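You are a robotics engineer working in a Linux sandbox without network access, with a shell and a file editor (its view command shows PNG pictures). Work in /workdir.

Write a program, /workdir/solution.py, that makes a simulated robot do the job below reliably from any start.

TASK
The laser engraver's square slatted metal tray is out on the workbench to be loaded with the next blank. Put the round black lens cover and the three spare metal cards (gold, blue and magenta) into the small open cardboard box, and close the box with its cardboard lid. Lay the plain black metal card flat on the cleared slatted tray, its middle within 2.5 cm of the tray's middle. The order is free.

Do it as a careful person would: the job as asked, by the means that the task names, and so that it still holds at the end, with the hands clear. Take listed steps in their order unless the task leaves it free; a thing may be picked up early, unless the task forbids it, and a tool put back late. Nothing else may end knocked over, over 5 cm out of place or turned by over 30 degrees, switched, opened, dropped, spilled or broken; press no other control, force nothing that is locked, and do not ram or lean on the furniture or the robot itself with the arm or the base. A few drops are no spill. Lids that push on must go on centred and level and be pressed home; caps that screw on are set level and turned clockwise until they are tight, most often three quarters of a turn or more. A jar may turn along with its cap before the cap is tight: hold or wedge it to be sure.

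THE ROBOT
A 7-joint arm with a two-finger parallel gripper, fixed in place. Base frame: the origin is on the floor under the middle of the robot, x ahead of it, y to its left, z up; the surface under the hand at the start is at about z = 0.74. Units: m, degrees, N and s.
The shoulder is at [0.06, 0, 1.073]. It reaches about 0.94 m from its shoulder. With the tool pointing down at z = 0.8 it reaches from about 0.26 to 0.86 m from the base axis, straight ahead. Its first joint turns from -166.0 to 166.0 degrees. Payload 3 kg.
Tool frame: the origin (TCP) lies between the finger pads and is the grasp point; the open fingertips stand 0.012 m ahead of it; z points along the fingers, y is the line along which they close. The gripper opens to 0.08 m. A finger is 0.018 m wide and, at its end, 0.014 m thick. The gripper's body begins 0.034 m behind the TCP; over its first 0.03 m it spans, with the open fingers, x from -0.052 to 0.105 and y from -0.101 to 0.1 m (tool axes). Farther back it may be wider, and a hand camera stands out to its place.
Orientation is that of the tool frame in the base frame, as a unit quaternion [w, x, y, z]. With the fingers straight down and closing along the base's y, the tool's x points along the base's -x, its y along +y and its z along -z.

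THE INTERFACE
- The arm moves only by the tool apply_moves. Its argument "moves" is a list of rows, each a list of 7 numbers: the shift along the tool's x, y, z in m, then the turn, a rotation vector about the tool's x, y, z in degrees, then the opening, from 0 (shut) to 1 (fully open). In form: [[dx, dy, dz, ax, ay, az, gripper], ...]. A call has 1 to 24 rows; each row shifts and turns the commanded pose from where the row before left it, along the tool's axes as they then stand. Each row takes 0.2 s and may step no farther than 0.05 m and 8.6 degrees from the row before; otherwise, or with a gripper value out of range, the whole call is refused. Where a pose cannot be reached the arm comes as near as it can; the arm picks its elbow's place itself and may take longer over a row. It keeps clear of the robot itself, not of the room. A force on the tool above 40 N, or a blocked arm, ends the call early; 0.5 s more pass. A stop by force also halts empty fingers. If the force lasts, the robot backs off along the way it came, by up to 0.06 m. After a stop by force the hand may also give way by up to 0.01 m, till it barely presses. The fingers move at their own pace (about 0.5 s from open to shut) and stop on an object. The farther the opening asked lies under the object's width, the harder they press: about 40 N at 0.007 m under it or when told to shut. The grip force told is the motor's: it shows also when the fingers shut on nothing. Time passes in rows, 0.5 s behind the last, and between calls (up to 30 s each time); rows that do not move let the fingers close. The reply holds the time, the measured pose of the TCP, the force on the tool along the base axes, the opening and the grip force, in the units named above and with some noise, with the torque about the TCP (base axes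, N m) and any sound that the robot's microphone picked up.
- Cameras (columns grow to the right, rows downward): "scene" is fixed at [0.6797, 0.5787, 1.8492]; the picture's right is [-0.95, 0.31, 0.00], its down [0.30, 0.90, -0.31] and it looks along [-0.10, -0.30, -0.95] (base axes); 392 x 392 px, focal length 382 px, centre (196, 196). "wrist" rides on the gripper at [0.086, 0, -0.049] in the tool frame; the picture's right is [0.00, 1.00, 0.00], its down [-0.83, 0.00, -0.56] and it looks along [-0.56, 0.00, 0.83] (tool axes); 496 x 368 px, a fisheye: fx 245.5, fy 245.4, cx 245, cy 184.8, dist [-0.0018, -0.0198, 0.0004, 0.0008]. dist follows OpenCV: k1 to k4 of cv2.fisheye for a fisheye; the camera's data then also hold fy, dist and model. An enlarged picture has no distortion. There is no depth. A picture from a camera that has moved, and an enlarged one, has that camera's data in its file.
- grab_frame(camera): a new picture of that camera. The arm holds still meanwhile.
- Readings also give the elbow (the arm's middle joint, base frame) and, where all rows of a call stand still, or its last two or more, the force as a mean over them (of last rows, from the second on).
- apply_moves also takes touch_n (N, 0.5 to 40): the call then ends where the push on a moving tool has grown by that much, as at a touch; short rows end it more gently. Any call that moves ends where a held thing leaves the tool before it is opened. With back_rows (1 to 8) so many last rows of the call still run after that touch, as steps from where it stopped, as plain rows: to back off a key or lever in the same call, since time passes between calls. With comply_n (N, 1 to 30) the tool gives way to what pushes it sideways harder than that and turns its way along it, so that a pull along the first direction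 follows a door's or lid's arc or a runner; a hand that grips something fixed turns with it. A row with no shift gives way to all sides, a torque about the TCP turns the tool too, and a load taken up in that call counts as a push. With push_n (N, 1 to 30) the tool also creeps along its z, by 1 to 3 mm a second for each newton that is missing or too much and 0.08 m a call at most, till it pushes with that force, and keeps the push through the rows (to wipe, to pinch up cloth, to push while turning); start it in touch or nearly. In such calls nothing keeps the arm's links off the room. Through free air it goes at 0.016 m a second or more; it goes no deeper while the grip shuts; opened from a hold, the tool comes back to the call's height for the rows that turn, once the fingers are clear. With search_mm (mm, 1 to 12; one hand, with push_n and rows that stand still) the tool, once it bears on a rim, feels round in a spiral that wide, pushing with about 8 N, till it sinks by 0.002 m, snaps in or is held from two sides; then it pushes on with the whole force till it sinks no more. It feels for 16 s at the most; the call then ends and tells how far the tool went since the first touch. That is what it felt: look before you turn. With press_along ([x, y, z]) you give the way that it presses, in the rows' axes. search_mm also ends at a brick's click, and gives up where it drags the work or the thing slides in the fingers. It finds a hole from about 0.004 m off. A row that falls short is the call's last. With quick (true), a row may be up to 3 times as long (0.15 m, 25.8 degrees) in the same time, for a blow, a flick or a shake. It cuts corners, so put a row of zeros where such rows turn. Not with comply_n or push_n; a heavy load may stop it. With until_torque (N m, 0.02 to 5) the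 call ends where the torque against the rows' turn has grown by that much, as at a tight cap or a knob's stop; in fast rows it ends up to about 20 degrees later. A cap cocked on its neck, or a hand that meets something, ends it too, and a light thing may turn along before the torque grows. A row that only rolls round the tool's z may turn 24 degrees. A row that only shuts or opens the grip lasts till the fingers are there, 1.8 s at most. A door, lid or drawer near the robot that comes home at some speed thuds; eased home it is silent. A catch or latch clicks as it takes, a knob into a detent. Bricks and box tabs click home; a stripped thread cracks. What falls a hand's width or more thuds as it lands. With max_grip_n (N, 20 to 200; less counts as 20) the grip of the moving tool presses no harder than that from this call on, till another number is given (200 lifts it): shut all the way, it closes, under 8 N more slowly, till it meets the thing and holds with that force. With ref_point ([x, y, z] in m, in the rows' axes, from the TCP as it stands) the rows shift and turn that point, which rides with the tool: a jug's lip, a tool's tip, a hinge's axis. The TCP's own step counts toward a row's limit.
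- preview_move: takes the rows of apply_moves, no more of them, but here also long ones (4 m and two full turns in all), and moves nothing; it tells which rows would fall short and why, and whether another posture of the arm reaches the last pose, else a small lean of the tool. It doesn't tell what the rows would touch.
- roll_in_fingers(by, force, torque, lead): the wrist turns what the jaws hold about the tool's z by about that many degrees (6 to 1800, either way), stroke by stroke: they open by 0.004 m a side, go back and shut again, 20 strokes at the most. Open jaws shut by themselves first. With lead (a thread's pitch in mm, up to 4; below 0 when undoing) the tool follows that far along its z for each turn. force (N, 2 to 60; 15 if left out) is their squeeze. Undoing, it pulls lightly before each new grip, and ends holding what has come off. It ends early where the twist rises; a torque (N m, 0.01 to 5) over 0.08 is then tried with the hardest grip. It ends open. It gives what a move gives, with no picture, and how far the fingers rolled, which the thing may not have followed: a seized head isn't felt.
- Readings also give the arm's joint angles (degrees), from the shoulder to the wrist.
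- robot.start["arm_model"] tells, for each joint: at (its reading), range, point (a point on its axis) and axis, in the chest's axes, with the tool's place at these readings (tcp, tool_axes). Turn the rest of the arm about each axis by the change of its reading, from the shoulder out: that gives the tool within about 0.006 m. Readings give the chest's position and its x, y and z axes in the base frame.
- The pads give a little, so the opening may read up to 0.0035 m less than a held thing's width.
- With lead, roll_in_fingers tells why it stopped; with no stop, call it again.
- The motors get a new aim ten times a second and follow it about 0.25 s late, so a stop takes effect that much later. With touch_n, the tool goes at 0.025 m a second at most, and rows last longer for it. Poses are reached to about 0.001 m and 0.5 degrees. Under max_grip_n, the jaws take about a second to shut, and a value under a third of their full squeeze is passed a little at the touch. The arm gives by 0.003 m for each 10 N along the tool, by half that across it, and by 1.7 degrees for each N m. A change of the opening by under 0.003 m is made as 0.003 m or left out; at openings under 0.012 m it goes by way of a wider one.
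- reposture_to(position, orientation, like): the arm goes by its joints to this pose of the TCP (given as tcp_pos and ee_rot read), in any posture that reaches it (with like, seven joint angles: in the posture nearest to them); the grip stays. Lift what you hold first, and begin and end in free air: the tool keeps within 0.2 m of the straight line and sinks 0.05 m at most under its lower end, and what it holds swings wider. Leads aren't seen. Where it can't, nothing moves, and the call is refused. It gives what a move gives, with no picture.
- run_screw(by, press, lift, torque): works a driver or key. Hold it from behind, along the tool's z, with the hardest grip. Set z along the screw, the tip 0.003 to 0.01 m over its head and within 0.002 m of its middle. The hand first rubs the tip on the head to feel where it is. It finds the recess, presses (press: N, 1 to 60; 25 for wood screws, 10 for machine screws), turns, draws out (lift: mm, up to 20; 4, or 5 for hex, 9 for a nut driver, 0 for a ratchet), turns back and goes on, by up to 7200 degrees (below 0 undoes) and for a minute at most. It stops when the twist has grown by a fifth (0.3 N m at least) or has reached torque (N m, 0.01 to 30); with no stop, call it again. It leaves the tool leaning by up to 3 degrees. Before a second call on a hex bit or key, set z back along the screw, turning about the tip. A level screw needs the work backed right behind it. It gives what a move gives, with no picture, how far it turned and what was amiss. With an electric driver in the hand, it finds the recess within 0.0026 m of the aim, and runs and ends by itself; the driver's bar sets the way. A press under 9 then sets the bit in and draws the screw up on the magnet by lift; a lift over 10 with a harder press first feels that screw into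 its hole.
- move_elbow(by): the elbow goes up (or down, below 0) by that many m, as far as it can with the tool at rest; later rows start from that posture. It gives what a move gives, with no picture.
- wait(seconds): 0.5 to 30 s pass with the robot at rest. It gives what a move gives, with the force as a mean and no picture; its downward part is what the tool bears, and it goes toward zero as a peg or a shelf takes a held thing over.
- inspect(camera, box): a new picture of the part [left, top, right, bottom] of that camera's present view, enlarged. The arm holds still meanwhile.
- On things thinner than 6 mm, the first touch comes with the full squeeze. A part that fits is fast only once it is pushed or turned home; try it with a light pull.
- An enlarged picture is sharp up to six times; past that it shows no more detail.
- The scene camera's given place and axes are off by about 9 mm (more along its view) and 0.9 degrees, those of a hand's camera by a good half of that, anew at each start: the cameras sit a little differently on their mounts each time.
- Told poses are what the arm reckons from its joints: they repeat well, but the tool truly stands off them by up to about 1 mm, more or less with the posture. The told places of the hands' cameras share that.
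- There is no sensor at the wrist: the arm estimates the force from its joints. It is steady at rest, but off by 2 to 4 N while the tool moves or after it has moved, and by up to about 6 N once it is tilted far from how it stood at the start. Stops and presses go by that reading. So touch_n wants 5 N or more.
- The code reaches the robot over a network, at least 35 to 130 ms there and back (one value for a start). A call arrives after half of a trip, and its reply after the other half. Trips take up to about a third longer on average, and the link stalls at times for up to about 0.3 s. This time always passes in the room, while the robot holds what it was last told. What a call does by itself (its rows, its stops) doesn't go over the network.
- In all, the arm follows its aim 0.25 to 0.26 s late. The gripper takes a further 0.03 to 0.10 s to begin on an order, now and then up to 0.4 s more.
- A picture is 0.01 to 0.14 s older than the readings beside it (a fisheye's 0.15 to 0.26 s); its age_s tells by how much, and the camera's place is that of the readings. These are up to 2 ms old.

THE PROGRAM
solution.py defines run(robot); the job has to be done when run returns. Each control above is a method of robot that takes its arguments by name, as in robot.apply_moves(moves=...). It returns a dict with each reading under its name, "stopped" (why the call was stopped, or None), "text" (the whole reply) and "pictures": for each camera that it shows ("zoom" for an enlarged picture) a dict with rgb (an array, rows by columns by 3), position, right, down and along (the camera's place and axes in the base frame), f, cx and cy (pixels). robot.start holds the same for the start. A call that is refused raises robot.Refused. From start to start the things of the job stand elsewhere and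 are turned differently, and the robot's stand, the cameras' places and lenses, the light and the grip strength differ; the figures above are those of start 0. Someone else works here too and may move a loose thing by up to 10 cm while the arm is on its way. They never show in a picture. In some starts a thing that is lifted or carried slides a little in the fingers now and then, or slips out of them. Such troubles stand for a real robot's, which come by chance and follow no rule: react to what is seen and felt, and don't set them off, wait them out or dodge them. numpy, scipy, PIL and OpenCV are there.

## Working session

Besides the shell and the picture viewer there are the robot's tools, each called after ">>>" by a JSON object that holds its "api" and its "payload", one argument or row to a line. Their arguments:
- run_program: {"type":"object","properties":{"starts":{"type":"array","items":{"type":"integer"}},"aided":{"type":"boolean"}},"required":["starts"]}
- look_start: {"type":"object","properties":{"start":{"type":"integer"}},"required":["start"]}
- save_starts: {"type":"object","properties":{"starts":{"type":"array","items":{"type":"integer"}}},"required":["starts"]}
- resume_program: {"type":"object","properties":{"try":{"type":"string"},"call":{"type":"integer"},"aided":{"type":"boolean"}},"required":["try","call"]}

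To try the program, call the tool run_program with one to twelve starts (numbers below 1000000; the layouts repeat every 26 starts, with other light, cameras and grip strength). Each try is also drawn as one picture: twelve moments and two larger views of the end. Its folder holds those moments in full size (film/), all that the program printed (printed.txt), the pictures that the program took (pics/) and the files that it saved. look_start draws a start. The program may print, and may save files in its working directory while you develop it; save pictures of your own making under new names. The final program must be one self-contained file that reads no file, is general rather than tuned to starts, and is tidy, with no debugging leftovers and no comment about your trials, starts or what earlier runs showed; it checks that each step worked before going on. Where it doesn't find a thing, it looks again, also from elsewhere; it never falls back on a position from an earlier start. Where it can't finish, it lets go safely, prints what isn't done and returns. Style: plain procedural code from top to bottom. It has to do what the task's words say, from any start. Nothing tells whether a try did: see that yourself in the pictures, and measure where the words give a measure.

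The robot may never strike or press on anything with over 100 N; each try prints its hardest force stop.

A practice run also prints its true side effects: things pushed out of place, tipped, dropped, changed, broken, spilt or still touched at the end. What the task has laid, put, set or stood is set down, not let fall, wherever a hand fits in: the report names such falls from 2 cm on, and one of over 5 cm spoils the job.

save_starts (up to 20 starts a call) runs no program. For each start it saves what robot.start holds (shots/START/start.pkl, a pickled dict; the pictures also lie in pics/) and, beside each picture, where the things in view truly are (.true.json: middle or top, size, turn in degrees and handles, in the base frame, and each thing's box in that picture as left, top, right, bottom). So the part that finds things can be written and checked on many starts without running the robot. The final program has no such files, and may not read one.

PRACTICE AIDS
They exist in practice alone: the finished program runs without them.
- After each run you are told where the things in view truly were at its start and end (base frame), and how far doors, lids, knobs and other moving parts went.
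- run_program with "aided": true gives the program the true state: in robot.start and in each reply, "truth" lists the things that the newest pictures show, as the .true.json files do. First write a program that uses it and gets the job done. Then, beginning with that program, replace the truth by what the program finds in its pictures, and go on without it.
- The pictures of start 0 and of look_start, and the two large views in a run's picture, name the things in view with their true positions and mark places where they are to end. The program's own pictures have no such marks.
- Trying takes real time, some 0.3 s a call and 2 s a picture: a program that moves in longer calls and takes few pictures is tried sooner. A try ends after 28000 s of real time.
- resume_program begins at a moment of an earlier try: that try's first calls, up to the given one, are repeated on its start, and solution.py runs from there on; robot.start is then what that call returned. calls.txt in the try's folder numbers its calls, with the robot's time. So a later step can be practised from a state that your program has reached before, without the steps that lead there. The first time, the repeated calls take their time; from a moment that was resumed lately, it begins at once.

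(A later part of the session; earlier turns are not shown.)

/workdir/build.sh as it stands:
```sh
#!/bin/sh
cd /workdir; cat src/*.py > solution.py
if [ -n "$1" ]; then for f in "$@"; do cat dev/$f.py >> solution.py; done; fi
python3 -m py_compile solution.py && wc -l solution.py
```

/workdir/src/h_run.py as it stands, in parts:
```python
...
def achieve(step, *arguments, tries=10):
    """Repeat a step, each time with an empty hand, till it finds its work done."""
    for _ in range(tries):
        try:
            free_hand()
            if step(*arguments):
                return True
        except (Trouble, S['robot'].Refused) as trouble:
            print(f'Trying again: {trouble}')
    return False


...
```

>>> {"api": "run_program", "payload": {
  "starts": [17,12,43,38,69,0],
  "aided": true
}}

```text
start 17: the program ran to its end; ended at 498 s after 356 calls; force stops 1, the hardest at 40 N; side effects: none; picture: runs/061_start17/film.png
truly, at the start (base frame, m): black lens cover middle [0.41, 0.552, 0.759], turned -45.0 degrees; small mailing box middle [0.803, 0.389, 0.757], turned 39.0 degrees; metal card middle [0.063, 0.776, 0.74], turned 123.0 degrees; metal card middle [0.465, 0.451, 0.74], turned -35.0 degrees; metal card middle [0.6, 0.323, 0.74], turned 108.0 degrees; mailing box lid middle [0.679, 0.203, 0.748], turned 139.0 degrees; metal card middle [0.33, 0.629, 0.74], turned -45.0 degrees; slatted laser bed top [0.41, 0.552, 0.755], turned -44.0 degrees; slatted aluminium tray middle [0.41, 0.552, 0.747], turned -45.0 degrees
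truly, at the end (base frame, m): black lens cover middle [0.756, 0.354, 0.75], turned -64.0 degrees; small mailing box middle [0.769, 0.361, 0.757], turned 38.0 degrees; metal card middle [0.756, 0.353, 0.754], turned 128.0 degrees; mailing box lid middle [0.678, 0.205, 0.748], turned 140.0 degrees; metal card middle [0.33, 0.629, 0.74], turned -45.0 degrees; slatted laser bed top [0.411, 0.552, 0.755], turned -44.0 degrees; amber laser shield middle [0.952, 0.634, 1.06], slid to 0.165 (shut 0.0, open 0.165); slatted aluminium tray middle [0.411, 0.552, 0.747], turned -45.0 degrees
truly, parts that move: amber laser shield slides from 0 (shut) to 165 (open) mm: 165 at the start, 165 to 165 on the way, 165 at the end

start 12: the program ran to its end; ended at 549 s after 403 calls; force stops 0; side effects: none; picture: runs/061_start12/film.png
truly, at the start (base frame, m): black lens cover middle [0.63, 0.15, 0.759], turned -90.0 degrees; small mailing box middle [0.866, -0.083, 0.757], turned 83.0 degrees; metal card middle [0.552, 0.633, 0.74], turned 119.0 degrees; metal card middle [0.708, 0.029, 0.74], turned 122.0 degrees; metal card middle [0.59, -0.266, 0.74], turned -73.0 degrees; mailing box lid middle [0.633, -0.123, 0.748], turned 89.0 degrees; metal card middle [0.676, 0.349, 0.74], turned -90.0 degrees; slatted laser bed top [0.63, 0.15, 0.755], turned -89.0 degrees; slatted aluminium tray middle [0.63, 0.15, 0.747], turned -90.0 degrees
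truly, at the end (base frame, m): black lens cover middle [0.836, -0.089, 0.75], turned -110.0 degrees; small mailing box middle [0.851, -0.084, 0.757], turned 84.0 degrees; metal card middle [0.837, -0.086, 0.754], turned 85.0 degrees; metal card middle [0.837, -0.083, 0.744], turned 84.0 degrees; mailing box lid middle [0.632, -0.123, 0.748], turned 90.0 degrees; metal card middle [0.676, 0.349, 0.74], turned -90.0 degrees; slatted laser bed top [0.63, 0.15, 0.755], turned -89.0 degrees; amber laser shield middle [1.072, -0.175, 1.06], slid to 0.165 (shut 0.0, open 0.165); grey spacer middle [0.838, 0.184, 0.748], turned -90.0 degrees; slatted aluminium tray middle [0.63, 0.15, 0.747], turned -90.0 degrees; grey spacer middle [0.897, 0.184, 0.748], turned -90.0 degrees; laser engraver middle [1.135, -0.143, 0.92], turned -90.0 degrees
truly, parts that move: amber laser shield slides from 0 (shut) to 165 (open) mm: 165 at the start, 165 to 165 on the way, 165 at the end

start 43: the program ran to its end; ended at 485 s after 349 calls; force stops 0; side effects: none; picture: runs/061_start43/film.png
truly, at the start (base frame, m): black lens cover middle [0.41, 0.552, 0.759], turned -45.0 degrees; small mailing box middle [0.803, 0.389, 0.757], turned 39.0 degrees; metal card middle [0.063, 0.776, 0.74], turned 123.0 degrees; metal card middle [0.465, 0.451, 0.74], turned -35.0 degrees; metal card middle [0.6, 0.323, 0.74], turned 108.0 degrees; mailing box lid middle [0.679, 0.203, 0.748], turned 139.0 degrees; metal card middle [0.33, 0.629, 0.74], turned -45.0 degrees; slatted laser bed top [0.41, 0.552, 0.755], turned -44.0 degrees
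truly, at the end (base frame, m): black lens cover middle [0.758, 0.353, 0.75], turned -63.0 degrees; small mailing box middle [0.768, 0.361, 0.757], turned 39.0 degrees; metal card middle [0.757, 0.353, 0.754], turned 129.0 degrees; metal card middle [0.759, 0.352, 0.745], turned 129.0 degrees; mailing box lid middle [0.681, 0.203, 0.748], turned 139.0 degrees; metal card middle [0.33, 0.629, 0.74], turned -45.0 degrees; slatted laser bed top [0.41, 0.552, 0.755], turned -44.0 degrees; amber laser shield middle [0.952, 0.634, 1.06], slid to 0.165 (shut 0.0, open 0.165); slatted aluminium tray middle [0.41, 0.552, 0.747], turned -45.0 degrees
truly, parts that move: amber laser shield slides from 0 (shut) to 165 (open) mm: 165 at the start, 165 to 165 on the way, 165 at the end

start 38: the program ran to its end; ended at 411 s after 311 calls; force stops 0; side effects: none; picture: runs/061_start38/film.png
truly, at the start (base frame, m): black lens cover middle [0.63, 0.15, 0.759], turned -90.0 degrees; small mailing box middle [0.866, -0.083, 0.757], turned 83.0 degrees; metal card middle [0.552, 0.633, 0.74], turned 119.0 degrees; metal card middle [0.708, 0.029, 0.74], turned 122.0 degrees; metal card middle [0.59, -0.266, 0.74], turned -73.0 degrees; mailing box lid middle [0.633, -0.123, 0.748], turned 89.0 degrees; metal card middle [0.676, 0.349, 0.74], turned -90.0 degrees; slatted laser bed top [0.63, 0.15, 0.755], turned -89.0 degrees
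truly, at the end (base frame, m): black lens cover middle [0.847, -0.081, 0.75], turned -110.0 degrees; small mailing box middle [0.849, -0.083, 0.757], turned 84.0 degrees; metal card middle [0.871, -0.077, 0.754], turned 84.0 degrees; metal card middle [0.838, -0.083, 0.745], turned -96.0 degrees; mailing box lid middle [0.632, -0.124, 0.748], turned 89.0 degrees; metal card middle [0.676, 0.349, 0.74], turned -90.0 degrees; slatted laser bed top [0.63, 0.151, 0.755], turned -89.0 degrees; amber laser shield middle [1.072, -0.175, 1.06], slid to 0.165 (shut 0.0, open 0.165); grey spacer middle [0.838, 0.184, 0.748], turned -90.0 degrees; slatted aluminium tray middle [0.63, 0.151, 0.747], turned -90.0 degrees; grey spacer middle [0.897, 0.184, 0.748], turned -90.0 degrees; laser engraver middle [1.135, -0.143, 0.92], turned -90.0 degrees
truly, parts that move: amber laser shield slides from 0 (shut) to 165 (open) mm: 165 at the start, 165 to 165 on the way, 165 at the end

start 69: the program ran to its end; ended at 451 s after 330 calls; force stops 0; side effects: none; picture: runs/061_start69/film.png
truly, at the start (base frame, m): black lens cover middle [0.41, 0.552, 0.759], turned -45.0 degrees; small mailing box middle [0.803, 0.389, 0.757], turned 39.0 degrees; metal card middle [0.063, 0.776, 0.74], turned 123.0 degrees; metal card middle [0.465, 0.451, 0.74], turned -35.0 degrees; metal card middle [0.6, 0.323, 0.74], turned 108.0 degrees; mailing box lid middle [0.679, 0.203, 0.748], turned 139.0 degrees; metal card middle [0.33, 0.629, 0.74], turned -45.0 degrees; slatted laser bed top [0.41, 0.552, 0.755], turned -44.0 degrees
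truly, at the end (base frame, m): black lens cover middle [0.766, 0.356, 0.75], turned -62.0 degrees; small mailing box middle [0.774, 0.363, 0.757], turned 39.0 degrees; metal card middle [0.792, 0.375, 0.754], turned 129.0 degrees; metal card middle [0.763, 0.354, 0.745], turned 130.0 degrees; mailing box lid middle [0.678, 0.204, 0.748], turned 140.0 degrees; metal card middle [0.33, 0.629, 0.74], turned -45.0 degrees; slatted laser bed top [0.41, 0.552, 0.755], turned -44.0 degrees; amber laser shield middle [0.952, 0.634, 1.06], slid to 0.165 (shut 0.0, open 0.165); slatted aluminium tray middle [0.41, 0.552, 0.747], turned -45.0 degrees
truly, parts that move: amber laser shield slides from 0 (shut) to 165 (open) mm: 165 at the start, 165 to 165 on the way, 165 at the end

start 0: the program ran to its end; ended at 370 s after 266 calls; force stops 0; side effects: none; picture: runs/061_start0/film.png
truly, at the start (base frame, m): black lens cover middle [0.53, 0.25, 0.759], turned -90.0 degrees; small mailing box middle [0.808, 0.074, 0.757], turned -166.0 degrees; metal card middle [0.452, 0.706, 0.74], turned 173.0 degrees; metal card middle [0.569, 0.099, 0.74], turned -66.0 degrees; metal card middle [0.447, -0.142, 0.74], turned 75.0 degrees; mailing box lid middle [0.596, -0.115, 0.748], turned -64.0 degrees; metal card middle [0.565, 0.522, 0.74], turned -90.0 degrees; slatted laser bed top [0.53, 0.25, 0.755], turned -89.0 degrees; slatted aluminium tray middle [0.53, 0.25, 0.747], turned -90.0 degrees
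truly, at the end (base frame, m): black lens cover middle [0.814, 0.075, 0.75], turned -103.0 degrees; small mailing box middle [0.813, 0.076, 0.757], turned -166.0 degrees; metal card middle [0.835, 0.077, 0.754], turned 104.0 degrees; metal card middle [0.8, 0.071, 0.745], turned 104.0 degrees; mailing box lid middle [0.596, -0.115, 0.748], turned -64.0 degrees; metal card middle [0.565, 0.522, 0.74], turned -90.0 degrees; slatted laser bed top [0.53, 0.25, 0.755], turned -89.0 degrees; grey spacer middle [0.738, 0.284, 0.748], turned -90.0 degrees; amber laser shield middle [0.972, -0.075, 1.06], slid to 0.165 (shut 0.0, open 0.165); grey spacer middle [0.797, 0.284, 0.748], turned -90.0 degrees; laser engraver middle [1.035, -0.043, 0.92], turned -90.0 degrees; slatted aluminium tray middle [0.53, 0.25, 0.747], turned -90.0 degrees
truly, parts that move: amber laser shield slides from 0 (shut) to 165 (open) mm: 165 at the start, 165 to 165 on the way, 165 at the end
```

```bash
cd /workdir && for s in 17 12 43 38 69 0; do echo == $s; grep 'LAID\|FINAL\|clear_rim.*True\|Trying\|carry_aside \[\|slide_off' runs/061_start$s/log.txt | grep -v DROPPED | sed 's/clear_rim \[.*->/rim/; s/Trying again: //; s/the arm stopped in row.*left the tool.*/SLIP/; s/slide_off.*->/slide/; s/ card//; s/\[(\[.*\], /t/; s/)\]$//; s/  */ /g; s/carry_aside.*/aside/' | cut -c1-100 | tr '\n' '|'; echo; done
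```

```text
== 17
 85.9 LAID magenta -13 t20| 97.5 aside|102.8 rim True|143.7 LAID magenta 1 t22|155.3 aside|160.6 rim True|249.3 LAID blue -62 t0|276.3 LAID blue 0 t19|289.1 aside|293.1 rim True|410.3 LAID gold -42 t13|421.9 aside|425.9 rim True|462.6 LAID gold -44 t0|497.7 FINAL [('(-14,1,750)', 0), ('(-14,0,754)', 0), ('(-15,-3,744)', 0), ('(-13,1,745)', 0|
== 12
 84.7 LAID magenta -40 t13| 95.9 aside|101.0 rim True|135.7 LAID magenta -58 t15|141.2 slide False|155.4 aside|156.7 SLIP|165.8 slide False|181.2 aside|186.1 the magenta has tilted in the fingers|257.1 LAID blue -46 t12|262.6 slide False|282.0 LAID blue -56 t15|287.5 slide False|301.9 aside|307.0 the blue has tilted in the fingers|434.4 LAID gold -36 t13|446.1 aside|451.3 rim True|486.2 LAID gold -12 t29|497.5 aside|503.3 rim True|548.8 FINAL [('(-14,-7,750)', 0), ('(-14,-4,754)', 0), ('(-14,-1,744)', 0), ('(-15,-6,745)', 0|
== 43
 76.6 SLIP|114.5 SLIP|197.8 SLIP|223.2 slide True|245.2 slide True|277.6 SLIP|384.7 SLIP|413.0 SLIP|438.9 SLIP|485.0 FINAL [('(-13,0,750)', 0), ('(-14,1,754)', 0), ('(-15,-1,744)', 0), ('(-13,-1,745)', 0|
== 38
 65.1 LAID magenta -57 t15| 70.7 slide False| 90.7 LAID magenta -52 t13| 96.2 slide False|110.4 aside|114.7 the magenta has tilted in the fingers|187.3 LAID blue -25 t27|198.2 aside|202.9 rim True|239.4 LAID blue -44 t12|244.9 slide False|357.9 LAID gold 8 t21|375.8 rim True|394.6 rim True|410.9 FINAL [('(-2,3,750)', 0), ('(21,10,754)', 0), ('(-14,-0,744)', 0), ('(-11,0,745)', 0|
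== 69
 83.6 LAID magenta -29 t15| 94.8 aside| 99.9 rim True|130.1 SLIP|213.5 LAID blue 1 t22|225.1 aside|229.4 rim True|264.4 LAID blue -54 t0|359.4 SLIP|394.2 LAID gold 1 t0|427.6 rim True|446.9 rim True|451.0 FINAL [('(-10,-1,750)', 0), ('(22,-3,754)', 4), ('(-13,-1,744)', 0), ('(-13,-1,745)', 0|
== 0
 74.3 LAID magenta 1 t0|106.9 rim True|165.6 LAID blue 1 t0|198.4 rim True|314.9 LAID gold 1 t0|347.6 rim True|366.0 rim True|369.9 FINAL [('(1,0,750)', 0), ('(22,-3,754)', 0), ('(-12,-0,744)', 0), ('(-13,-0,745)', 0|
```

```bash
cd /workdir && ./build.sh && cp solution.py /tmp/solution_062.py && rm -rf /tmp/src_062 && cp -r src /tmp/src_062 && awk 'length>120' solution.py; python3 -m pyflakes solution.py 2>&1 | head
```

```text
1217 solution.py
python3.13: No module named pyflakes
```

>>> {"api": "run_program", "payload": {
  "starts": [2092,2093,2094,2095,2096,2097,2098,2099,2100,2101,2102,2103]
}}

```text
start 2092: the program ran to its end; ended at 489 s after 343 calls; force stops 0; side effects: none; picture: runs/062_start2092/film.png
truly, at the start (base frame, m): black lens cover middle [0.63, 0.15, 0.759], turned -90.0 degrees; small mailing box middle [0.866, -0.083, 0.757], turned 83.0 degrees; metal card middle [0.552, 0.633, 0.74], turned 119.0 degrees; metal card middle [0.708, 0.029, 0.74], turned 122.0 degrees; metal card middle [0.59, -0.266, 0.74], turned -73.0 degrees; mailing box lid middle [0.633, -0.123, 0.748], turned 89.0 degrees; metal card middle [0.676, 0.349, 0.74], turned -90.0 degrees; slatted laser bed top [0.63, 0.15, 0.755], turned -89.0 degrees; slatted aluminium tray middle [0.63, 0.15, 0.747], turned -90.0 degrees
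truly, at the end (base frame, m): small mailing box middle [0.853, -0.088, 0.757], turned 83.0 degrees; mailing box lid middle [0.853, -0.088, 0.771], turned 83.0 degrees; metal card middle [0.625, 0.151, 0.755], turned -90.0 degrees; slatted laser bed top [0.63, 0.149, 0.755], turned -89.0 degrees; slatted aluminium tray middle [0.63, 0.149, 0.747], turned -90.0 degrees
truly, parts that move: amber laser shield slides from 0 (shut) to 165 (open) mm: 165 at the start, 165 to 165 on the way, 165 at the end; laser stop button slides from 0 (shut) to 5 (open) mm: 0 at the start, 0 to 0 on the way, 0 at the end
Trying again: the arm stopped in row 3: the held thing left the tool; the commanded pose is now the measured one
Trying again: the arm stopped in row 3: the held thing left the tool; the commanded pose is now the measured one
Trying again: the arm stopped in row 3: the held thing left the tool; the commanded pose is now the measured one
Trying again: the arm stopped in row 7: the held thing left the tool; the commanded pose is now the measured one
Trying again: the arm stopped in row 5: the held thing left the tool; the commanded pose is now the measured one
Done.

start 2093: the program ran to its end; ended at 362 s after 250 calls; force stops 0; side effects: none; picture: runs/062_start2093/film.png
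truly, at the start (base frame, m): black lens cover middle [0.339, 0.552, 0.759], turned -45.0 degrees; small mailing box middle [0.649, 0.525, 0.757], turned 101.0 degrees; metal card middle [0.275, 0.74, 0.74], turned -177.0 degrees; metal card middle [0.402, 0.351, 0.74], turned -123.0 degrees; metal card middle [0.708, 0.349, 0.74], turned -145.0 degrees; mailing box lid middle [0.621, 0.246, 0.748], turned 44.0 degrees; metal card middle [0.193, 0.603, 0.74], turned -45.0 degrees; slatted laser bed top [0.339, 0.552, 0.755], turned -44.0 degrees; slatted aluminium tray middle [0.339, 0.552, 0.747], turned -45.0 degrees
truly, at the end (base frame, m): small mailing box middle [0.646, 0.527, 0.757], turned 102.0 degrees; mailing box lid middle [0.647, 0.527, 0.771], turned 102.0 degrees; metal card middle [0.339, 0.549, 0.755], turned -46.0 degrees; slatted laser bed top [0.34, 0.552, 0.755], turned -44.0 degrees; slatted aluminium tray middle [0.34, 0.552, 0.747], turned -45.0 degrees
truly, parts that move: amber laser shield slides from 0 (shut) to 165 (open) mm: 165 at the start, 165 to 165 on the way, 165 at the end; material dial turns from -50 (shut) to 50 (open) degrees: -50 at the start, -50 to -50 on the way, -50 at the end; laser stop button slides from 0 (shut) to 5 (open) mm: 0 at the start, 0 to 0 on the way, 0 at the end
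Done.

start 2094: the program ran to its end; ended at 389 s after 259 calls; force stops 0; side effects: none; picture: runs/062_start2094/film.png
truly, at the start (base frame, m): black lens cover middle [0.339, 0.552, 0.759], turned -45.0 degrees; small mailing box middle [0.63, 0.556, 0.757], turned 24.0 degrees; metal card middle [0.038, 0.851, 0.74], turned 101.0 degrees; metal card middle [0.468, 0.413, 0.74], turned 42.0 degrees; metal card middle [0.54, 0.28, 0.74], turned 121.0 degrees; mailing box lid middle [0.716, 0.279, 0.748], turned -49.0 degrees; metal card middle [0.203, 0.704, 0.74], turned -45.0 degrees; slatted laser bed top [0.339, 0.552, 0.755], turned -44.0 degrees; slatted aluminium tray middle [0.339, 0.552, 0.747], turned -45.0 degrees; grey spacer middle [0.462, 0.722, 0.748], turned -45.0 degrees; grey spacer middle [0.504, 0.764, 0.748], turned -45.0 degrees
truly, at the end (base frame, m): small mailing box middle [0.627, 0.557, 0.757], turned 24.0 degrees; mailing box lid middle [0.626, 0.557, 0.771], turned -66.0 degrees; metal card middle [0.337, 0.55, 0.755], turned -46.0 degrees; slatted laser bed top [0.34, 0.552, 0.755], turned -44.0 degrees; slatted aluminium tray middle [0.34, 0.552, 0.747], turned -45.0 degrees
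truly, parts that move: amber laser shield slides from 0 (shut) to 165 (open) mm: 165 at the start, 165 to 165 on the way, 165 at the end; laser stop button slides from 0 (shut) to 5 (open) mm: 0 at the start, 0 to 0 on the way, 0 at the end
Done.

start 2095: the program ran to its end; ended at 394 s after 256 calls; force stops 0; side effects: none; picture: runs/062_start2095/film.png
truly, at the start (base frame, m): black lens cover middle [0.269, 0.481, 0.759], turned -45.0 degrees; small mailing box middle [0.541, 0.452, 0.757], turned -128.0 degrees; metal card middle [0.118, 0.815, 0.74], turned -95.0 degrees; metal card middle [0.32, 0.308, 0.74], turned -136.0 degrees; metal card middle [0.476, 0.25, 0.74], turned 146.0 degrees; mailing box lid middle [0.661, 0.255, 0.748], turned -62.0 degrees; metal card middle [0.098, 0.525, 0.74], turned -45.0 degrees; slatted laser bed top [0.269, 0.481, 0.755], turned -44.0 degrees
truly, at the end (base frame, m): small mailing box middle [0.552, 0.457, 0.757], turned -128.0 degrees; mailing box lid middle [0.552, 0.457, 0.771], turned -38.0 degrees; metal card middle [0.269, 0.479, 0.755], turned -46.0 degrees; slatted laser bed top [0.269, 0.481, 0.755], turned -44.0 degrees; slatted aluminium tray middle [0.269, 0.481, 0.747], turned -45.0 degrees
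truly, parts that move: amber laser shield slides from 0 (shut) to 165 (open) mm: 165 at the start, 165 to 165 on the way, 165 at the end; laser stop button slides from 0 (shut) to 5 (open) mm: 0 at the start, 0 to 0 on the way, 0 at the end
Done.

start 2096: the program ran to its end; ended at 433 s after 283 calls; force stops 0; side effects: none; picture: runs/062_start2096/film.png
truly, at the start (base frame, m): black lens cover middle [0.375, 0.587, 0.759], turned -45.0 degrees; small mailing box middle [0.679, 0.58, 0.757], turned -68.0 degrees; metal card middle [0.131, 0.706, 0.74], turned 25.0 degrees; metal card middle [0.475, 0.385, 0.74], turned 121.0 degrees; metal card middle [0.569, 0.335, 0.74], turned -40.0 degrees; mailing box lid middle [0.742, 0.389, 0.748], turned -45.0 degrees; metal card middle [0.295, 0.83, 0.74], turned -45.0 degrees; slatted laser bed top [0.375, 0.587, 0.755], turned -44.0 degrees; slatted aluminium tray middle [0.375, 0.587, 0.747], turned -45.0 degrees
truly, at the end (base frame, m): small mailing box middle [0.674, 0.58, 0.757], turned -68.0 degrees; mailing box lid middle [0.674, 0.58, 0.771], turned 22.0 degrees; metal card middle [0.37, 0.584, 0.755], turned -44.0 degrees; slatted laser bed top [0.376, 0.586, 0.755], turned -44.0 degrees; slatted aluminium tray middle [0.376, 0.586, 0.747], turned -45.0 degrees
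truly, parts that move: amber laser shield slides from 0 (shut) to 165 (open) mm: 165 at the start, 165 to 165 on the way, 165 at the end
Done.

start 2097: the program ran to its end; ended at 514 s after 361 calls; force stops 0; side effects: none; picture: runs/062_start2097/film.png
truly, at the start (base frame, m): black lens cover middle [0.41, 0.552, 0.759], turned -45.0 degrees; small mailing box middle [0.803, 0.389, 0.757], turned 39.0 degrees; metal card middle [0.063, 0.776, 0.74], turned 123.0 degrees; metal card middle [0.465, 0.451, 0.74], turned -35.0 degrees; metal card middle [0.6, 0.323, 0.74], turned 108.0 degrees; mailing box lid middle [0.679, 0.203, 0.748], turned 139.0 degrees; metal card middle [0.33, 0.629, 0.74], turned -45.0 degrees; slatted laser bed top [0.41, 0.552, 0.755], turned -44.0 degrees
truly, at the end (base frame, m): small mailing box middle [0.807, 0.39, 0.757], turned 38.0 degrees; mailing box lid middle [0.808, 0.39, 0.771], turned 128.0 degrees; metal card middle [0.396, 0.555, 0.755], turned -41.0 degrees; slatted laser bed top [0.409, 0.553, 0.755], turned -44.0 degrees; slatted aluminium tray middle [0.409, 0.553, 0.747], turned -45.0 degrees
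truly, parts that move: amber laser shield slides from 0 (shut) to 165 (open) mm: 165 at the start, 165 to 165 on the way, 165 at the end
Trying again: the arm stopped in row 17: the held thing left the tool; the commanded pose is now the measured one
Trying again: the arm stopped in row 10: the held thing left the tool; the commanded pose is now the measured one
Trying again: the arm stopped in row 5: the held thing left the tool; the commanded pose is now the measured one
Trying again: the arm stopped in row 5: the held thing left the tool; the commanded pose is now the measured one
Trying again: the arm stopped in row 5: the held thing left the tool; the commanded pose is now the measured one
Done.

start 2098: the program ran to its end; ended at 392 s after 256 calls; force stops 0; side effects: none; picture: runs/062_start2098/film.png
truly, at the start (base frame, m): black lens cover middle [0.304, 0.516, 0.759], turned -45.0 degrees; small mailing box middle [0.641, 0.561, 0.757], turned 114.0 degrees; metal card middle [0.234, 0.757, 0.74], turned 19.0 degrees; metal card middle [0.545, 0.407, 0.74], turned -44.0 degrees; metal card middle [0.419, 0.456, 0.74], turned -151.0 degrees; mailing box lid middle [0.67, 0.245, 0.748], turned -128.0 degrees; metal card middle [0.066, 0.654, 0.74], turned -45.0 degrees; slatted laser bed top [0.304, 0.516, 0.755], turned -44.0 degrees; slatted aluminium tray middle [0.304, 0.516, 0.747], turned -45.0 degrees
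truly, at the end (base frame, m): small mailing box middle [0.625, 0.554, 0.757], turned 114.0 degrees; mailing box lid middle [0.624, 0.555, 0.771], turned -66.0 degrees; metal card middle [0.301, 0.515, 0.755], turned -44.0 degrees; slatted laser bed top [0.304, 0.516, 0.755], turned -44.0 degrees; slatted aluminium tray middle [0.304, 0.516, 0.747], turned -45.0 degrees
truly, parts that move: amber laser shield slides from 0 (shut) to 165 (open) mm: 165 at the start, 165 to 165 on the way, 165 at the end; laser stop button slides from 0 (shut) to 5 (open) mm: 0 at the start, 0 to 0 on the way, 0 at the end; material dial turns from -50 (shut) to 50 (open) degrees: -50 at the start, -50 to -50 on the way, -50 at the end
Done.

start 2099: the program ran to its end; ended at 386 s after 254 calls; force stops 0; side effects: none; picture: runs/062_start2099/film.png
truly, at the start (base frame, m): black lens cover middle [0.304, 0.516, 0.759], turned -45.0 degrees; small mailing box middle [0.635, 0.584, 0.757], turned -114.0 degrees; metal card middle [0.147, 0.656, 0.74], turned 55.0 degrees; metal card middle [0.409, 0.449, 0.74], turned -132.0 degrees; metal card middle [0.552, 0.161, 0.74], turned 151.0 degrees; mailing box lid middle [0.704, 0.313, 0.748], turned -49.0 degrees; metal card middle [0.211, 0.614, 0.74], turned -45.0 degrees; slatted laser bed top [0.304, 0.516, 0.755], turned -44.0 degrees
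truly, at the end (base frame, m): small mailing box middle [0.633, 0.581, 0.757], turned -114.0 degrees; mailing box lid middle [0.634, 0.582, 0.771], turned -24.0 degrees; metal card middle [0.303, 0.512, 0.755], turned -46.0 degrees; slatted laser bed top [0.305, 0.516, 0.755], turned -44.0 degrees; slatted aluminium tray middle [0.305, 0.516, 0.747], turned -45.0 degrees
truly, parts that move: amber laser shield slides from 0 (shut) to 165 (open) mm: 165 at the start, 165 to 165 on the way, 165 at the end; laser stop button slides from 0 (shut) to 5 (open) mm: 0 at the start, 0 to 0 on the way, 0 at the end
Done.

start 2100: the program ran to its end; ended at 384 s after 257 calls; force stops 0; side effects: none; picture: runs/062_start2100/film.png
truly, at the start (base frame, m): black lens cover middle [0.304, 0.587, 0.759], turned -45.0 degrees; small mailing box middle [0.664, 0.555, 0.757], turned -140.0 degrees; metal card middle [0.238, 0.702, 0.74], turned 70.0 degrees; metal card middle [0.424, 0.423, 0.74], turned -141.0 degrees; metal card middle [0.467, 0.354, 0.74], turned -45.0 degrees; mailing box lid middle [0.612, 0.341, 0.748], turned -40.0 degrees; metal card middle [0.306, 0.76, 0.74], turned -45.0 degrees; slatted laser bed top [0.304, 0.587, 0.755], turned -44.0 degrees
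truly, at the end (base frame, m): small mailing box middle [0.687, 0.491, 0.757], turned -137.0 degrees; mailing box lid middle [0.688, 0.491, 0.771], turned -47.0 degrees; metal card middle [0.301, 0.584, 0.755], turned -44.0 degrees; slatted laser bed top [0.304, 0.587, 0.755], turned -44.0 degrees; slatted aluminium tray middle [0.304, 0.587, 0.747], turned -45.0 degrees
truly, parts that move: amber laser shield slides from 0 (shut) to 165 (open) mm: 165 at the start, 165 to 165 on the way, 165 at the end
Trying again: the arm stopped in row 3: the held thing left the tool; the commanded pose is now the measured one
Trying again: the arm stopped in row 5: the held thing left the tool; the commanded pose is now the measured one
Done.

start 2101: the program ran to its end; ended at 356 s after 239 calls; force stops 0; side effects: none; picture: runs/062_start2101/film.png
truly, at the start (base frame, m): black lens cover middle [0.339, 0.34, 0.759], turned -45.0 degrees; small mailing box middle [0.645, 0.346, 0.757], turned 157.0 degrees; metal card middle [0.152, 0.716, 0.74], turned 169.0 degrees; metal card middle [0.439, 0.192, 0.74], turned -16.0 degrees; metal card middle [0.502, 0.106, 0.74], turned -45.0 degrees; mailing box lid middle [0.629, 0.055, 0.748], turned -163.0 degrees; metal card middle [0.157, 0.382, 0.74], turned -45.0 degrees; slatted laser bed top [0.339, 0.34, 0.755], turned -44.0 degrees
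truly, at the end (base frame, m): small mailing box middle [0.644, 0.35, 0.757], turned 157.0 degrees; mailing box lid middle [0.644, 0.351, 0.771], turned 156.0 degrees; metal card middle [0.337, 0.339, 0.755], turned -44.0 degrees; slatted laser bed top [0.339, 0.34, 0.755], turned -44.0 degrees; slatted aluminium tray middle [0.339, 0.34, 0.747], turned -45.0 degrees; grey spacer middle [0.462, 0.51, 0.748], turned -45.0 degrees; grey spacer middle [0.504, 0.552, 0.748], turned -45.0 degrees
truly, parts that move: amber laser shield slides from 0 (shut) to 165 (open) mm: 165 at the start, 165 to 165 on the way, 165 at the end; laser stop button slides from 0 (shut) to 5 (open) mm: 0 at the start, 0 to 0 on the way, 0 at the end
Done.

start 2102: the program ran to its end; ended at 337 s after 226 calls; force stops 0; side effects: none; picture: runs/062_start2102/film.png
truly, at the start (base frame, m): black lens cover middle [0.304, 0.516, 0.759], turned -45.0 degrees; small mailing box middle [0.561, 0.512, 0.757], turned -150.0 degrees; metal card middle [0.179, 0.785, 0.74], turned 146.0 degrees; metal card middle [0.395, 0.405, 0.74], turned -72.0 degrees; metal card middle [0.474, 0.367, 0.74], turned -30.0 degrees; mailing box lid middle [0.601, 0.228, 0.748], turned 103.0 degrees; metal card middle [0.187, 0.596, 0.74], turned -45.0 degrees; slatted laser bed top [0.304, 0.516, 0.755], turned -44.0 degrees; slatted aluminium tray middle [0.304, 0.516, 0.747], turned -45.0 degrees; grey spacer middle [0.427, 0.687, 0.748], turned -45.0 degrees; grey spacer middle [0.468, 0.729, 0.748], turned -45.0 degrees
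truly, at the end (base frame, m): small mailing box middle [0.573, 0.513, 0.757], turned -150.0 degrees; mailing box lid middle [0.573, 0.513, 0.771], turned 120.0 degrees; metal card middle [0.303, 0.514, 0.755], turned -46.0 degrees; slatted laser bed top [0.305, 0.516, 0.755], turned -44.0 degrees; slatted aluminium tray middle [0.305, 0.516, 0.747], turned -45.0 degrees
truly, parts that move: amber laser shield slides from 0 (shut) to 165 (open) mm: 165 at the start, 165 to 165 on the way, 165 at the end; laser stop button slides from 0 (shut) to 5 (open) mm: 0 at the start, 0 to 0 on the way, 0 at the end
Done.

start 2103: the program ran to its end; ended at 494 s after 339 calls; force stops 0; side effects: none; picture: runs/062_start2103/film.png
truly, at the start (base frame, m): black lens cover middle [0.375, 0.516, 0.759], turned -45.0 degrees; small mailing box middle [0.653, 0.512, 0.757], turned 119.0 degrees; metal card middle [0.074, 0.742, 0.74], turned -67.0 degrees; metal card middle [0.591, 0.236, 0.74], turned 47.0 degrees; metal card middle [0.512, 0.315, 0.74], turned -60.0 degrees; mailing box lid middle [0.701, 0.297, 0.748], turned 42.0 degrees; metal card middle [0.297, 0.635, 0.74], turned -45.0 degrees; slatted laser bed top [0.375, 0.516, 0.755], turned -44.0 degrees; slatted aluminium tray middle [0.375, 0.516, 0.747], turned -45.0 degrees
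truly, at the end (base frame, m): small mailing box middle [0.659, 0.51, 0.757], turned 119.0 degrees; mailing box lid middle [0.659, 0.511, 0.771], turned 29.0 degrees; metal card middle [0.371, 0.515, 0.755], turned -46.0 degrees; slatted laser bed top [0.375, 0.516, 0.755], turned -44.0 degrees; slatted aluminium tray middle [0.375, 0.516, 0.747], turned -45.0 degrees
truly, parts that move: amber laser shield slides from 0 (shut) to 165 (open) mm: 165 at the start, 165 to 165 on the way, 165 at the end; laser stop button slides from 0 (shut) to 5 (open) mm: 0 at the start, 0 to 0 on the way, 0 at the end
Trying again: the arm stopped in row 3: the held thing left the tool; the commanded pose is now the measured one
Trying again: the arm stopped in row 8: the held thing left the tool; the commanded pose is now the measured one
Trying again: the arm stopped in row 4: the held thing left the tool; the commanded pose is now the measured one
Done.
```

>>> {"api": "run_program", "payload": {
  "starts": [2104,2105,2106,2107,2108,2109,2110,2111,2112,2113,2114,2115]
}}

```text
start 2104: the program ran to its end; ended at 340 s after 225 calls; force stops 0; side effects: none; picture: runs/063_start2104/film.png
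truly, at the start (base frame, m): black lens cover middle [0.339, 0.552, 0.759], turned -45.0 degrees; small mailing box middle [0.624, 0.532, 0.757], turned 33.0 degrees; metal card middle [0.114, 0.865, 0.74], turned -107.0 degrees; metal card middle [0.457, 0.395, 0.74], turned -179.0 degrees; metal card middle [0.502, 0.318, 0.74], turned -45.0 degrees; mailing box lid middle [0.675, 0.275, 0.748], turned -77.0 degrees; metal card middle [0.258, 0.641, 0.74], turned -45.0 degrees; slatted laser bed top [0.339, 0.552, 0.755], turned -44.0 degrees; slatted aluminium tray middle [0.339, 0.552, 0.747], turned -45.0 degrees; grey spacer middle [0.462, 0.722, 0.748], turned -45.0 degrees
truly, at the end (base frame, m): small mailing box middle [0.629, 0.53, 0.757], turned 32.0 degrees; mailing box lid middle [0.629, 0.53, 0.771], turned -58.0 degrees; metal card middle [0.337, 0.55, 0.755], turned -46.0 degrees; slatted laser bed top [0.339, 0.552, 0.755], turned -44.0 degrees; slatted aluminium tray middle [0.339, 0.552, 0.747], turned -45.0 degrees
truly, parts that move: amber laser shield slides from 0 (shut) to 165 (open) mm: 165 at the start, 165 to 165 on the way, 165 at the end; laser stop button slides from 0 (shut) to 5 (open) mm: 0 at the start, 0 to 0 on the way, 0 at the end
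Done.

start 2105: the program ran to its end; ended at 363 s after 250 calls; force stops 0; side effects: none; picture: runs/063_start2105/film.png
truly, at the start (base frame, m): black lens cover middle [0.339, 0.552, 0.759], turned -45.0 degrees; small mailing box middle [0.639, 0.525, 0.757], turned 133.0 degrees; metal card middle [0.329, 0.728, 0.74], turned 174.0 degrees; metal card middle [0.419, 0.361, 0.74], turned -52.0 degrees; metal card middle [0.467, 0.446, 0.74], turned -149.0 degrees; mailing box lid middle [0.624, 0.211, 0.748], turned 124.0 degrees; metal card middle [0.168, 0.587, 0.74], turned -45.0 degrees; slatted laser bed top [0.339, 0.552, 0.755], turned -44.0 degrees; slatted aluminium tray middle [0.339, 0.552, 0.747], turned -45.0 degrees
truly, at the end (base frame, m): small mailing box middle [0.647, 0.527, 0.757], turned 133.0 degrees; mailing box lid middle [0.648, 0.527, 0.771], turned 133.0 degrees; metal card middle [0.339, 0.545, 0.755], turned -46.0 degrees; slatted laser bed top [0.341, 0.551, 0.755], turned -44.0 degrees; slatted aluminium tray middle [0.341, 0.551, 0.747], turned -45.0 degrees
truly, parts that move: amber laser shield slides from 0 (shut) to 165 (open) mm: 165 at the start, 165 to 165 on the way, 165 at the end; laser stop button slides from 0 (shut) to 5 (open) mm: 0 at the start, 0 to 0 on the way, 0 at the end
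Done.

start 2106: the program ran to its end; ended at 368 s after 236 calls; force stops 0; side effects: none; picture: runs/063_start2106/film.png
truly, at the start (base frame, m): black lens cover middle [0.53, 0.25, 0.759], turned -90.0 degrees; small mailing box middle [0.808, 0.074, 0.757], turned -166.0 degrees; metal card middle [0.452, 0.706, 0.74], turned 173.0 degrees; metal card middle [0.569, 0.099, 0.74], turned -66.0 degrees; metal card middle [0.447, -0.142, 0.74], turned 75.0 degrees; mailing box lid middle [0.596, -0.115, 0.748], turned -64.0 degrees; metal card middle [0.565, 0.522, 0.74], turned -90.0 degrees; slatted laser bed top [0.53, 0.25, 0.755], turned -89.0 degrees; slatted aluminium tray middle [0.53, 0.25, 0.747], turned -90.0 degrees
truly, at the end (base frame, m): small mailing box middle [0.813, 0.07, 0.757], turned -166.0 degrees; mailing box lid middle [0.813, 0.069, 0.771], turned -76.0 degrees; metal card middle [0.525, 0.248, 0.755], turned -90.0 degrees; slatted laser bed top [0.53, 0.251, 0.755], turned -90.0 degrees; slatted aluminium tray middle [0.53, 0.251, 0.747], turned -90.0 degrees; grey spacer middle [0.738, 0.284, 0.748], turned -90.0 degrees
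truly, parts that move: amber laser shield slides from 0 (shut) to 165 (open) mm: 165 at the start, 165 to 165 on the way, 165 at the end; laser stop button slides from 0 (shut) to 5 (open) mm: 0 at the start, 0 to 0 on the way, 0 at the end
Done.

start 2107: the program ran to its end; ended at 367 s after 241 calls; force stops 1, the hardest at 40 N; side effects: none; picture: runs/063_start2107/film.png
truly, at the start (base frame, m): black lens cover middle [0.375, 0.516, 0.759], turned -45.0 degrees; small mailing box middle [0.608, 0.509, 0.757], turned -45.0 degrees; metal card middle [0.12, 0.627, 0.74], turned 30.0 degrees; metal card middle [0.517, 0.301, 0.74], turned 62.0 degrees; metal card middle [0.672, 0.19, 0.74], turned 33.0 degrees; mailing box lid middle [0.73, 0.357, 0.748], turned -74.0 degrees; metal card middle [0.172, 0.767, 0.74], turned -45.0 degrees; slatted laser bed top [0.375, 0.516, 0.755], turned -44.0 degrees; slatted aluminium tray middle [0.375, 0.516, 0.747], turned -45.0 degrees
truly, at the end (base frame, m): small mailing box middle [0.613, 0.509, 0.757], turned -45.0 degrees; mailing box lid middle [0.614, 0.51, 0.771], turned -45.0 degrees; metal card middle [0.371, 0.516, 0.755], turned -44.0 degrees; slatted laser bed top [0.374, 0.517, 0.755], turned -44.0 degrees; slatted aluminium tray middle [0.374, 0.517, 0.747], turned -45.0 degrees
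truly, parts that move: amber laser shield slides from 0 (shut) to 165 (open) mm: 165 at the start, 165 to 165 on the way, 165 at the end; laser power switch turns from -12 (shut) to 12 (open) degrees: 12 at the start, 12 to 12 on the way, 12 at the end; laser stop button slides from 0 (shut) to 5 (open) mm: 0 at the start, 0 to 0 on the way, 0 at the end
Done.

start 2108: the program ran to its end; ended at 347 s after 223 calls; force stops 0; side effects: none; picture: runs/063_start2108/film.png
truly, at the start (base frame, m): black lens cover middle [0.268, 0.552, 0.759], turned -45.0 degrees; small mailing box middle [0.631, 0.52, 0.757], turned 48.0 degrees; metal card middle [0.004, 0.843, 0.74], turned -122.0 degrees; metal card middle [0.311, 0.403, 0.74], turned -127.0 degrees; metal card middle [0.455, 0.369, 0.74], turned -10.0 degrees; mailing box lid middle [0.556, 0.241, 0.748], turned -72.0 degrees; metal card middle [0.303, 0.688, 0.74], turned -45.0 degrees; slatted laser bed top [0.268, 0.552, 0.755], turned -44.0 degrees
truly, at the end (base frame, m): small mailing box middle [0.641, 0.518, 0.757], turned 47.0 degrees; mailing box lid middle [0.641, 0.518, 0.771], turned -43.0 degrees; metal card middle [0.269, 0.547, 0.755], turned -46.0 degrees; slatted laser bed top [0.27, 0.551, 0.755], turned -44.0 degrees; slatted aluminium tray middle [0.27, 0.551, 0.747], turned -45.0 degrees
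truly, parts that move: amber laser shield slides from 0 (shut) to 165 (open) mm: 165 at the start, 165 to 165 on the way, 165 at the end; material dial turns from -50 (shut) to 50 (open) degrees: -50 at the start, -50 to -50 on the way, -50 at the end
Done.

start 2109: the program ran to its end; ended at 378 s after 254 calls; force stops 0; side effects: none; picture: runs/063_start2109/film.png
truly, at the start (base frame, m): black lens cover middle [0.375, 0.516, 0.759], turned -45.0 degrees; small mailing box middle [0.631, 0.504, 0.757], turned -22.0 degrees; metal card middle [0.016, 0.841, 0.74], turned -66.0 degrees; metal card middle [0.563, 0.272, 0.74], turned -35.0 degrees; metal card middle [0.649, 0.216, 0.74], turned -118.0 degrees; mailing box lid middle [0.764, 0.301, 0.748], turned -45.0 degrees; metal card middle [0.218, 0.75, 0.74], turned -45.0 degrees; slatted laser bed top [0.375, 0.516, 0.755], turned -44.0 degrees
truly, at the end (base frame, m): small mailing box middle [0.637, 0.505, 0.757], turned -23.0 degrees; mailing box lid middle [0.637, 0.506, 0.771], turned -23.0 degrees; metal card middle [0.373, 0.513, 0.755], turned -46.0 degrees; slatted laser bed top [0.374, 0.517, 0.755], turned -44.0 degrees; slatted aluminium tray middle [0.374, 0.517, 0.747], turned -45.0 degrees
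truly, parts that move: amber laser shield slides from 0 (shut) to 165 (open) mm: 165 at the start, 165 to 165 on the way, 165 at the end; laser stop button slides from 0 (shut) to 5 (open) mm: 0 at the start, 0 to 0 on the way, 0 at the end
Trying again: the arm stopped in row 10: the held thing left the tool; the commanded pose is now the measured one
Done.

start 2110: the program ran to its end; ended at 353 s after 235 calls; force stops 1, the hardest at 40 N; side effects: none; picture: runs/063_start2110/film.png
truly, at the start (base frame, m): black lens cover middle [0.63, 0.15, 0.759], turned -90.0 degrees; small mailing box middle [0.849, -0.058, 0.757], turned 167.0 degrees; metal card middle [0.74, 0.465, 0.74], turned -167.0 degrees; metal card middle [0.62, 0.033, 0.74], turned -102.0 degrees; metal card middle [0.652, -0.134, 0.74], turned -95.0 degrees; mailing box lid middle [0.71, -0.28, 0.748], turned -33.0 degrees; metal card middle [0.594, 0.369, 0.74], turned -90.0 degrees; slatted laser bed top [0.63, 0.15, 0.755], turned -89.0 degrees
truly, at the end (base frame, m): small mailing box middle [0.851, -0.065, 0.757], turned 167.0 degrees; mailing box lid middle [0.851, -0.066, 0.771], turned -13.0 degrees; metal card middle [0.624, 0.151, 0.755], turned -90.0 degrees; slatted laser bed top [0.63, 0.151, 0.755], turned -89.0 degrees; slatted aluminium tray middle [0.63, 0.151, 0.747], turned -90.0 degrees
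truly, parts that move: amber laser shield slides from 0 (shut) to 165 (open) mm: 165 at the start, 165 to 165 on the way, 165 at the end; laser stop button slides from 0 (shut) to 5 (open) mm: 0 at the start, 0 to 0 on the way, 0 at the end
Done.

start 2111: the program ran to its end; ended at 474 s after 322 calls; force stops 0; side effects: none; picture: runs/063_start2111/film.png
truly, at the start (base frame, m): black lens cover middle [0.63, 0.15, 0.759], turned -90.0 degrees; small mailing box middle [0.809, -0.109, 0.757], turned 137.0 degrees; metal card middle [0.721, 0.557, 0.74], turned 33.0 degrees; metal card middle [0.556, 0.008, 0.74], turned -68.0 degrees; metal card middle [0.602, -0.102, 0.74], turned -163.0 degrees; mailing box lid middle [0.595, -0.242, 0.748], turned -96.0 degrees; metal card middle [0.543, 0.344, 0.74], turned -90.0 degrees; slatted laser bed top [0.63, 0.15, 0.755], turned -89.0 degrees; slatted aluminium tray middle [0.63, 0.15, 0.747], turned -90.0 degrees
truly, at the end (base frame, m): small mailing box middle [0.791, -0.171, 0.757], turned 140.0 degrees; mailing box lid middle [0.792, -0.171, 0.771], turned -130.0 degrees; metal card middle [0.626, 0.15, 0.755], turned -90.0 degrees; slatted laser bed top [0.63, 0.151, 0.755], turned -90.0 degrees; slatted aluminium tray middle [0.63, 0.151, 0.747], turned -90.0 degrees
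truly, parts that move: amber laser shield slides from 0 (shut) to 165 (open) mm: 165 at the start, 165 to 165 on the way, 165 at the end
Trying again: the arm stopped in row 10: the held thing left the tool; the commanded pose is now the measured one
Trying again: the box is not where it was
Trying again: the arm stopped in row 6: the held thing left the tool; the commanded pose is now the measured one
Trying again: the arm stopped in row 4: the held thing left the tool; the commanded pose is now the measured one
Trying again: the arm stopped in row 3: the held thing left the tool; the commanded pose is now the measured one
Done.

start 2112: the program ran to its end; ended at 463 s after 309 calls; force stops 1, the hardest at 40 N; side effects: none; picture: runs/063_start2112/film.png
truly, at the start (base frame, m): black lens cover middle [0.304, 0.516, 0.759], turned -45.0 degrees; small mailing box middle [0.643, 0.532, 0.757], turned -59.0 degrees; metal card middle [0.228, 0.621, 0.74], turned -163.0 degrees; metal card middle [0.363, 0.392, 0.74], turned -116.0 degrees; metal card middle [0.511, 0.424, 0.74], turned -119.0 degrees; mailing box lid middle [0.587, 0.255, 0.748], turned 17.0 degrees; metal card middle [0.291, 0.706, 0.74], turned -45.0 degrees; slatted laser bed top [0.304, 0.516, 0.755], turned -44.0 degrees
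truly, at the end (base frame, m): small mailing box middle [0.654, 0.531, 0.757], turned -59.0 degrees; mailing box lid middle [0.655, 0.53, 0.771], turned 31.0 degrees; metal card middle [0.301, 0.512, 0.755], turned -44.0 degrees; slatted laser bed top [0.304, 0.516, 0.755], turned -44.0 degrees; slatted aluminium tray middle [0.304, 0.516, 0.747], turned -45.0 degrees
truly, parts that move: amber laser shield slides from 0 (shut) to 165 (open) mm: 165 at the start, 165 to 165 on the way, 165 at the end; laser power switch turns from -12 (shut) to 12 (open) degrees: 12 at the start, 12 to 12 on the way, 12 at the end; laser stop button slides from 0 (shut) to 5 (open) mm: 0 at the start, 0 to 0 on the way, 0 at the end
Trying again: the arm stopped in row 9: the held thing left the tool; the commanded pose is now the measured one
Trying again: the arm stopped in row 3: the held thing left the tool; the commanded pose is now the measured one
Trying again: the arm stopped in row 2: the held thing left the tool; the commanded pose is now the measured one
Trying again: the arm stopped in row 6: the held thing left the tool; the commanded pose is now the measured one
Trying again: the lid has tipped in the fingers
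Done.

start 2113: the program ran to its end; ended at 456 s after 291 calls; force stops 0; side effects: none; picture: runs/063_start2113/film.png
truly, at the start (base frame, m): black lens cover middle [0.587, -0.304, 0.759], turned -135.0 degrees; small mailing box middle [0.576, -0.579, 0.757], turned -67.0 degrees; metal card middle [0.929, -0.017, 0.74], turned 112.0 degrees; metal card middle [0.426, -0.412, 0.74], turned -167.0 degrees; metal card middle [0.252, -0.614, 0.74], turned 170.0 degrees; mailing box lid middle [0.385, -0.704, 0.748], turned -113.0 degrees; metal card middle [0.807, -0.19, 0.74], turned -135.0 degrees; slatted laser bed top [0.587, -0.304, 0.755], turned -134.0 degrees; slatted aluminium tray middle [0.587, -0.304, 0.747], turned -135.0 degrees; grey spacer middle [0.757, -0.427, 0.748], turned -135.0 degrees
truly, at the end (base frame, m): small mailing box middle [0.576, -0.576, 0.757], turned -67.0 degrees; mailing box lid middle [0.576, -0.575, 0.771], turned -67.0 degrees; metal card middle [0.584, -0.3, 0.755], turned -134.0 degrees; slatted laser bed top [0.585, -0.306, 0.755], turned -134.0 degrees; slatted aluminium tray middle [0.585, -0.306, 0.747], turned -135.0 degrees
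truly, parts that move: amber laser shield slides from 0 (shut) to 165 (open) mm: 165 at the start, 165 to 165 on the way, 165 at the end; laser stop button slides from 0 (shut) to 5 (open) mm: 0 at the start, 0 to 0 on the way, 0 at the end
Trying again: the arm stopped in row 6: the held thing left the tool; the commanded pose is now the measured one
Trying again: the arm stopped in row 3: the held thing left the tool; the commanded pose is now the measured one
Done.

start 2114: the program ran to its end; ended at 482 s after 330 calls; force stops 1, the hardest at 40 N; side effects: none; picture: runs/063_start2114/film.png
truly, at the start (base frame, m): black lens cover middle [0.339, 0.41, 0.759], turned -45.0 degrees; small mailing box middle [0.634, 0.442, 0.757], turned 140.0 degrees; metal card middle [0.082, 0.792, 0.74], turned 62.0 degrees; metal card middle [0.448, 0.275, 0.74], turned 111.0 degrees; metal card middle [0.485, 0.16, 0.74], turned 73.0 degrees; mailing box lid middle [0.652, 0.214, 0.748], turned -146.0 degrees; metal card middle [0.143, 0.702, 0.74], turned -45.0 degrees; slatted laser bed top [0.339, 0.41, 0.755], turned -44.0 degrees; slatted aluminium tray middle [0.339, 0.41, 0.747], turned -45.0 degrees; grey spacer middle [0.462, 0.581, 0.748], turned -45.0 degrees
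truly, at the end (base frame, m): small mailing box middle [0.641, 0.442, 0.757], turned 140.0 degrees; mailing box lid middle [0.641, 0.443, 0.771], turned -130.0 degrees; metal card middle [0.335, 0.409, 0.755], turned -44.0 degrees; slatted laser bed top [0.339, 0.41, 0.755], turned -44.0 degrees; slatted aluminium tray middle [0.339, 0.41, 0.747], turned -45.0 degrees; grey spacer middle [0.462, 0.581, 0.748], turned -45.0 degrees
truly, parts that move: amber laser shield slides from 0 (shut) to 165 (open) mm: 165 at the start, 165 to 165 on the way, 165 at the end; laser power switch turns from -12 (shut) to 12 (open) degrees: 12 at the start, 12 to 12 on the way, 12 at the end; laser stop button slides from 0 (shut) to 5 (open) mm: 0 at the start, 0 to 0 on the way, 0 at the end
Trying again: the arm stopped in row 3: the held thing left the tool; the commanded pose is now the measured one
Trying again: the arm stopped in row 3: the held thing left the tool; the commanded pose is now the measured one
Trying again: the arm stopped in row 3: the held thing left the tool; the commanded pose is now the measured one
Trying again: the arm stopped in row 6: the held thing left the tool; the commanded pose is now the measured one
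Trying again: the arm stopped in row 5: the held thing left the tool; the commanded pose is now the measured one
Done.

start 2115: the program ran to its end; ended at 374 s after 239 calls; force stops 0; side effects: none; picture: runs/063_start2115/film.png
truly, at the start (base frame, m): black lens cover middle [0.339, 0.339, 0.759], turned -45.0 degrees; small mailing box middle [0.701, 0.38, 0.757], turned -30.0 degrees; metal card middle [0.086, 0.571, 0.74], turned -5.0 degrees; metal card middle [0.495, 0.214, 0.74], turned 155.0 degrees; metal card middle [0.462, 0.095, 0.74], turned -153.0 degrees; mailing box lid middle [0.668, 0.046, 0.748], turned -111.0 degrees; metal card middle [0.256, 0.447, 0.74], turned -45.0 degrees; slatted laser bed top [0.339, 0.339, 0.755], turned -44.0 degrees
truly, at the end (base frame, m): small mailing box middle [0.7, 0.383, 0.757], turned -30.0 degrees; mailing box lid middle [0.7, 0.383, 0.771], turned -120.0 degrees; metal card middle [0.333, 0.341, 0.755], turned -46.0 degrees; slatted laser bed top [0.338, 0.341, 0.755], turned -44.0 degrees; slatted aluminium tray middle [0.338, 0.341, 0.747], turned -45.0 degrees; grey spacer middle [0.462, 0.51, 0.748], turned -45.0 degrees; grey spacer middle [0.504, 0.552, 0.748], turned -45.0 degrees
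truly, parts that move: amber laser shield slides from 0 (shut) to 165 (open) mm: 165 at the start, 165 to 165 on the way, 165 at the end; laser stop button slides from 0 (shut) to 5 (open) mm: 0 at the start, 0 to 0 on the way, 0 at the end
Done.
```

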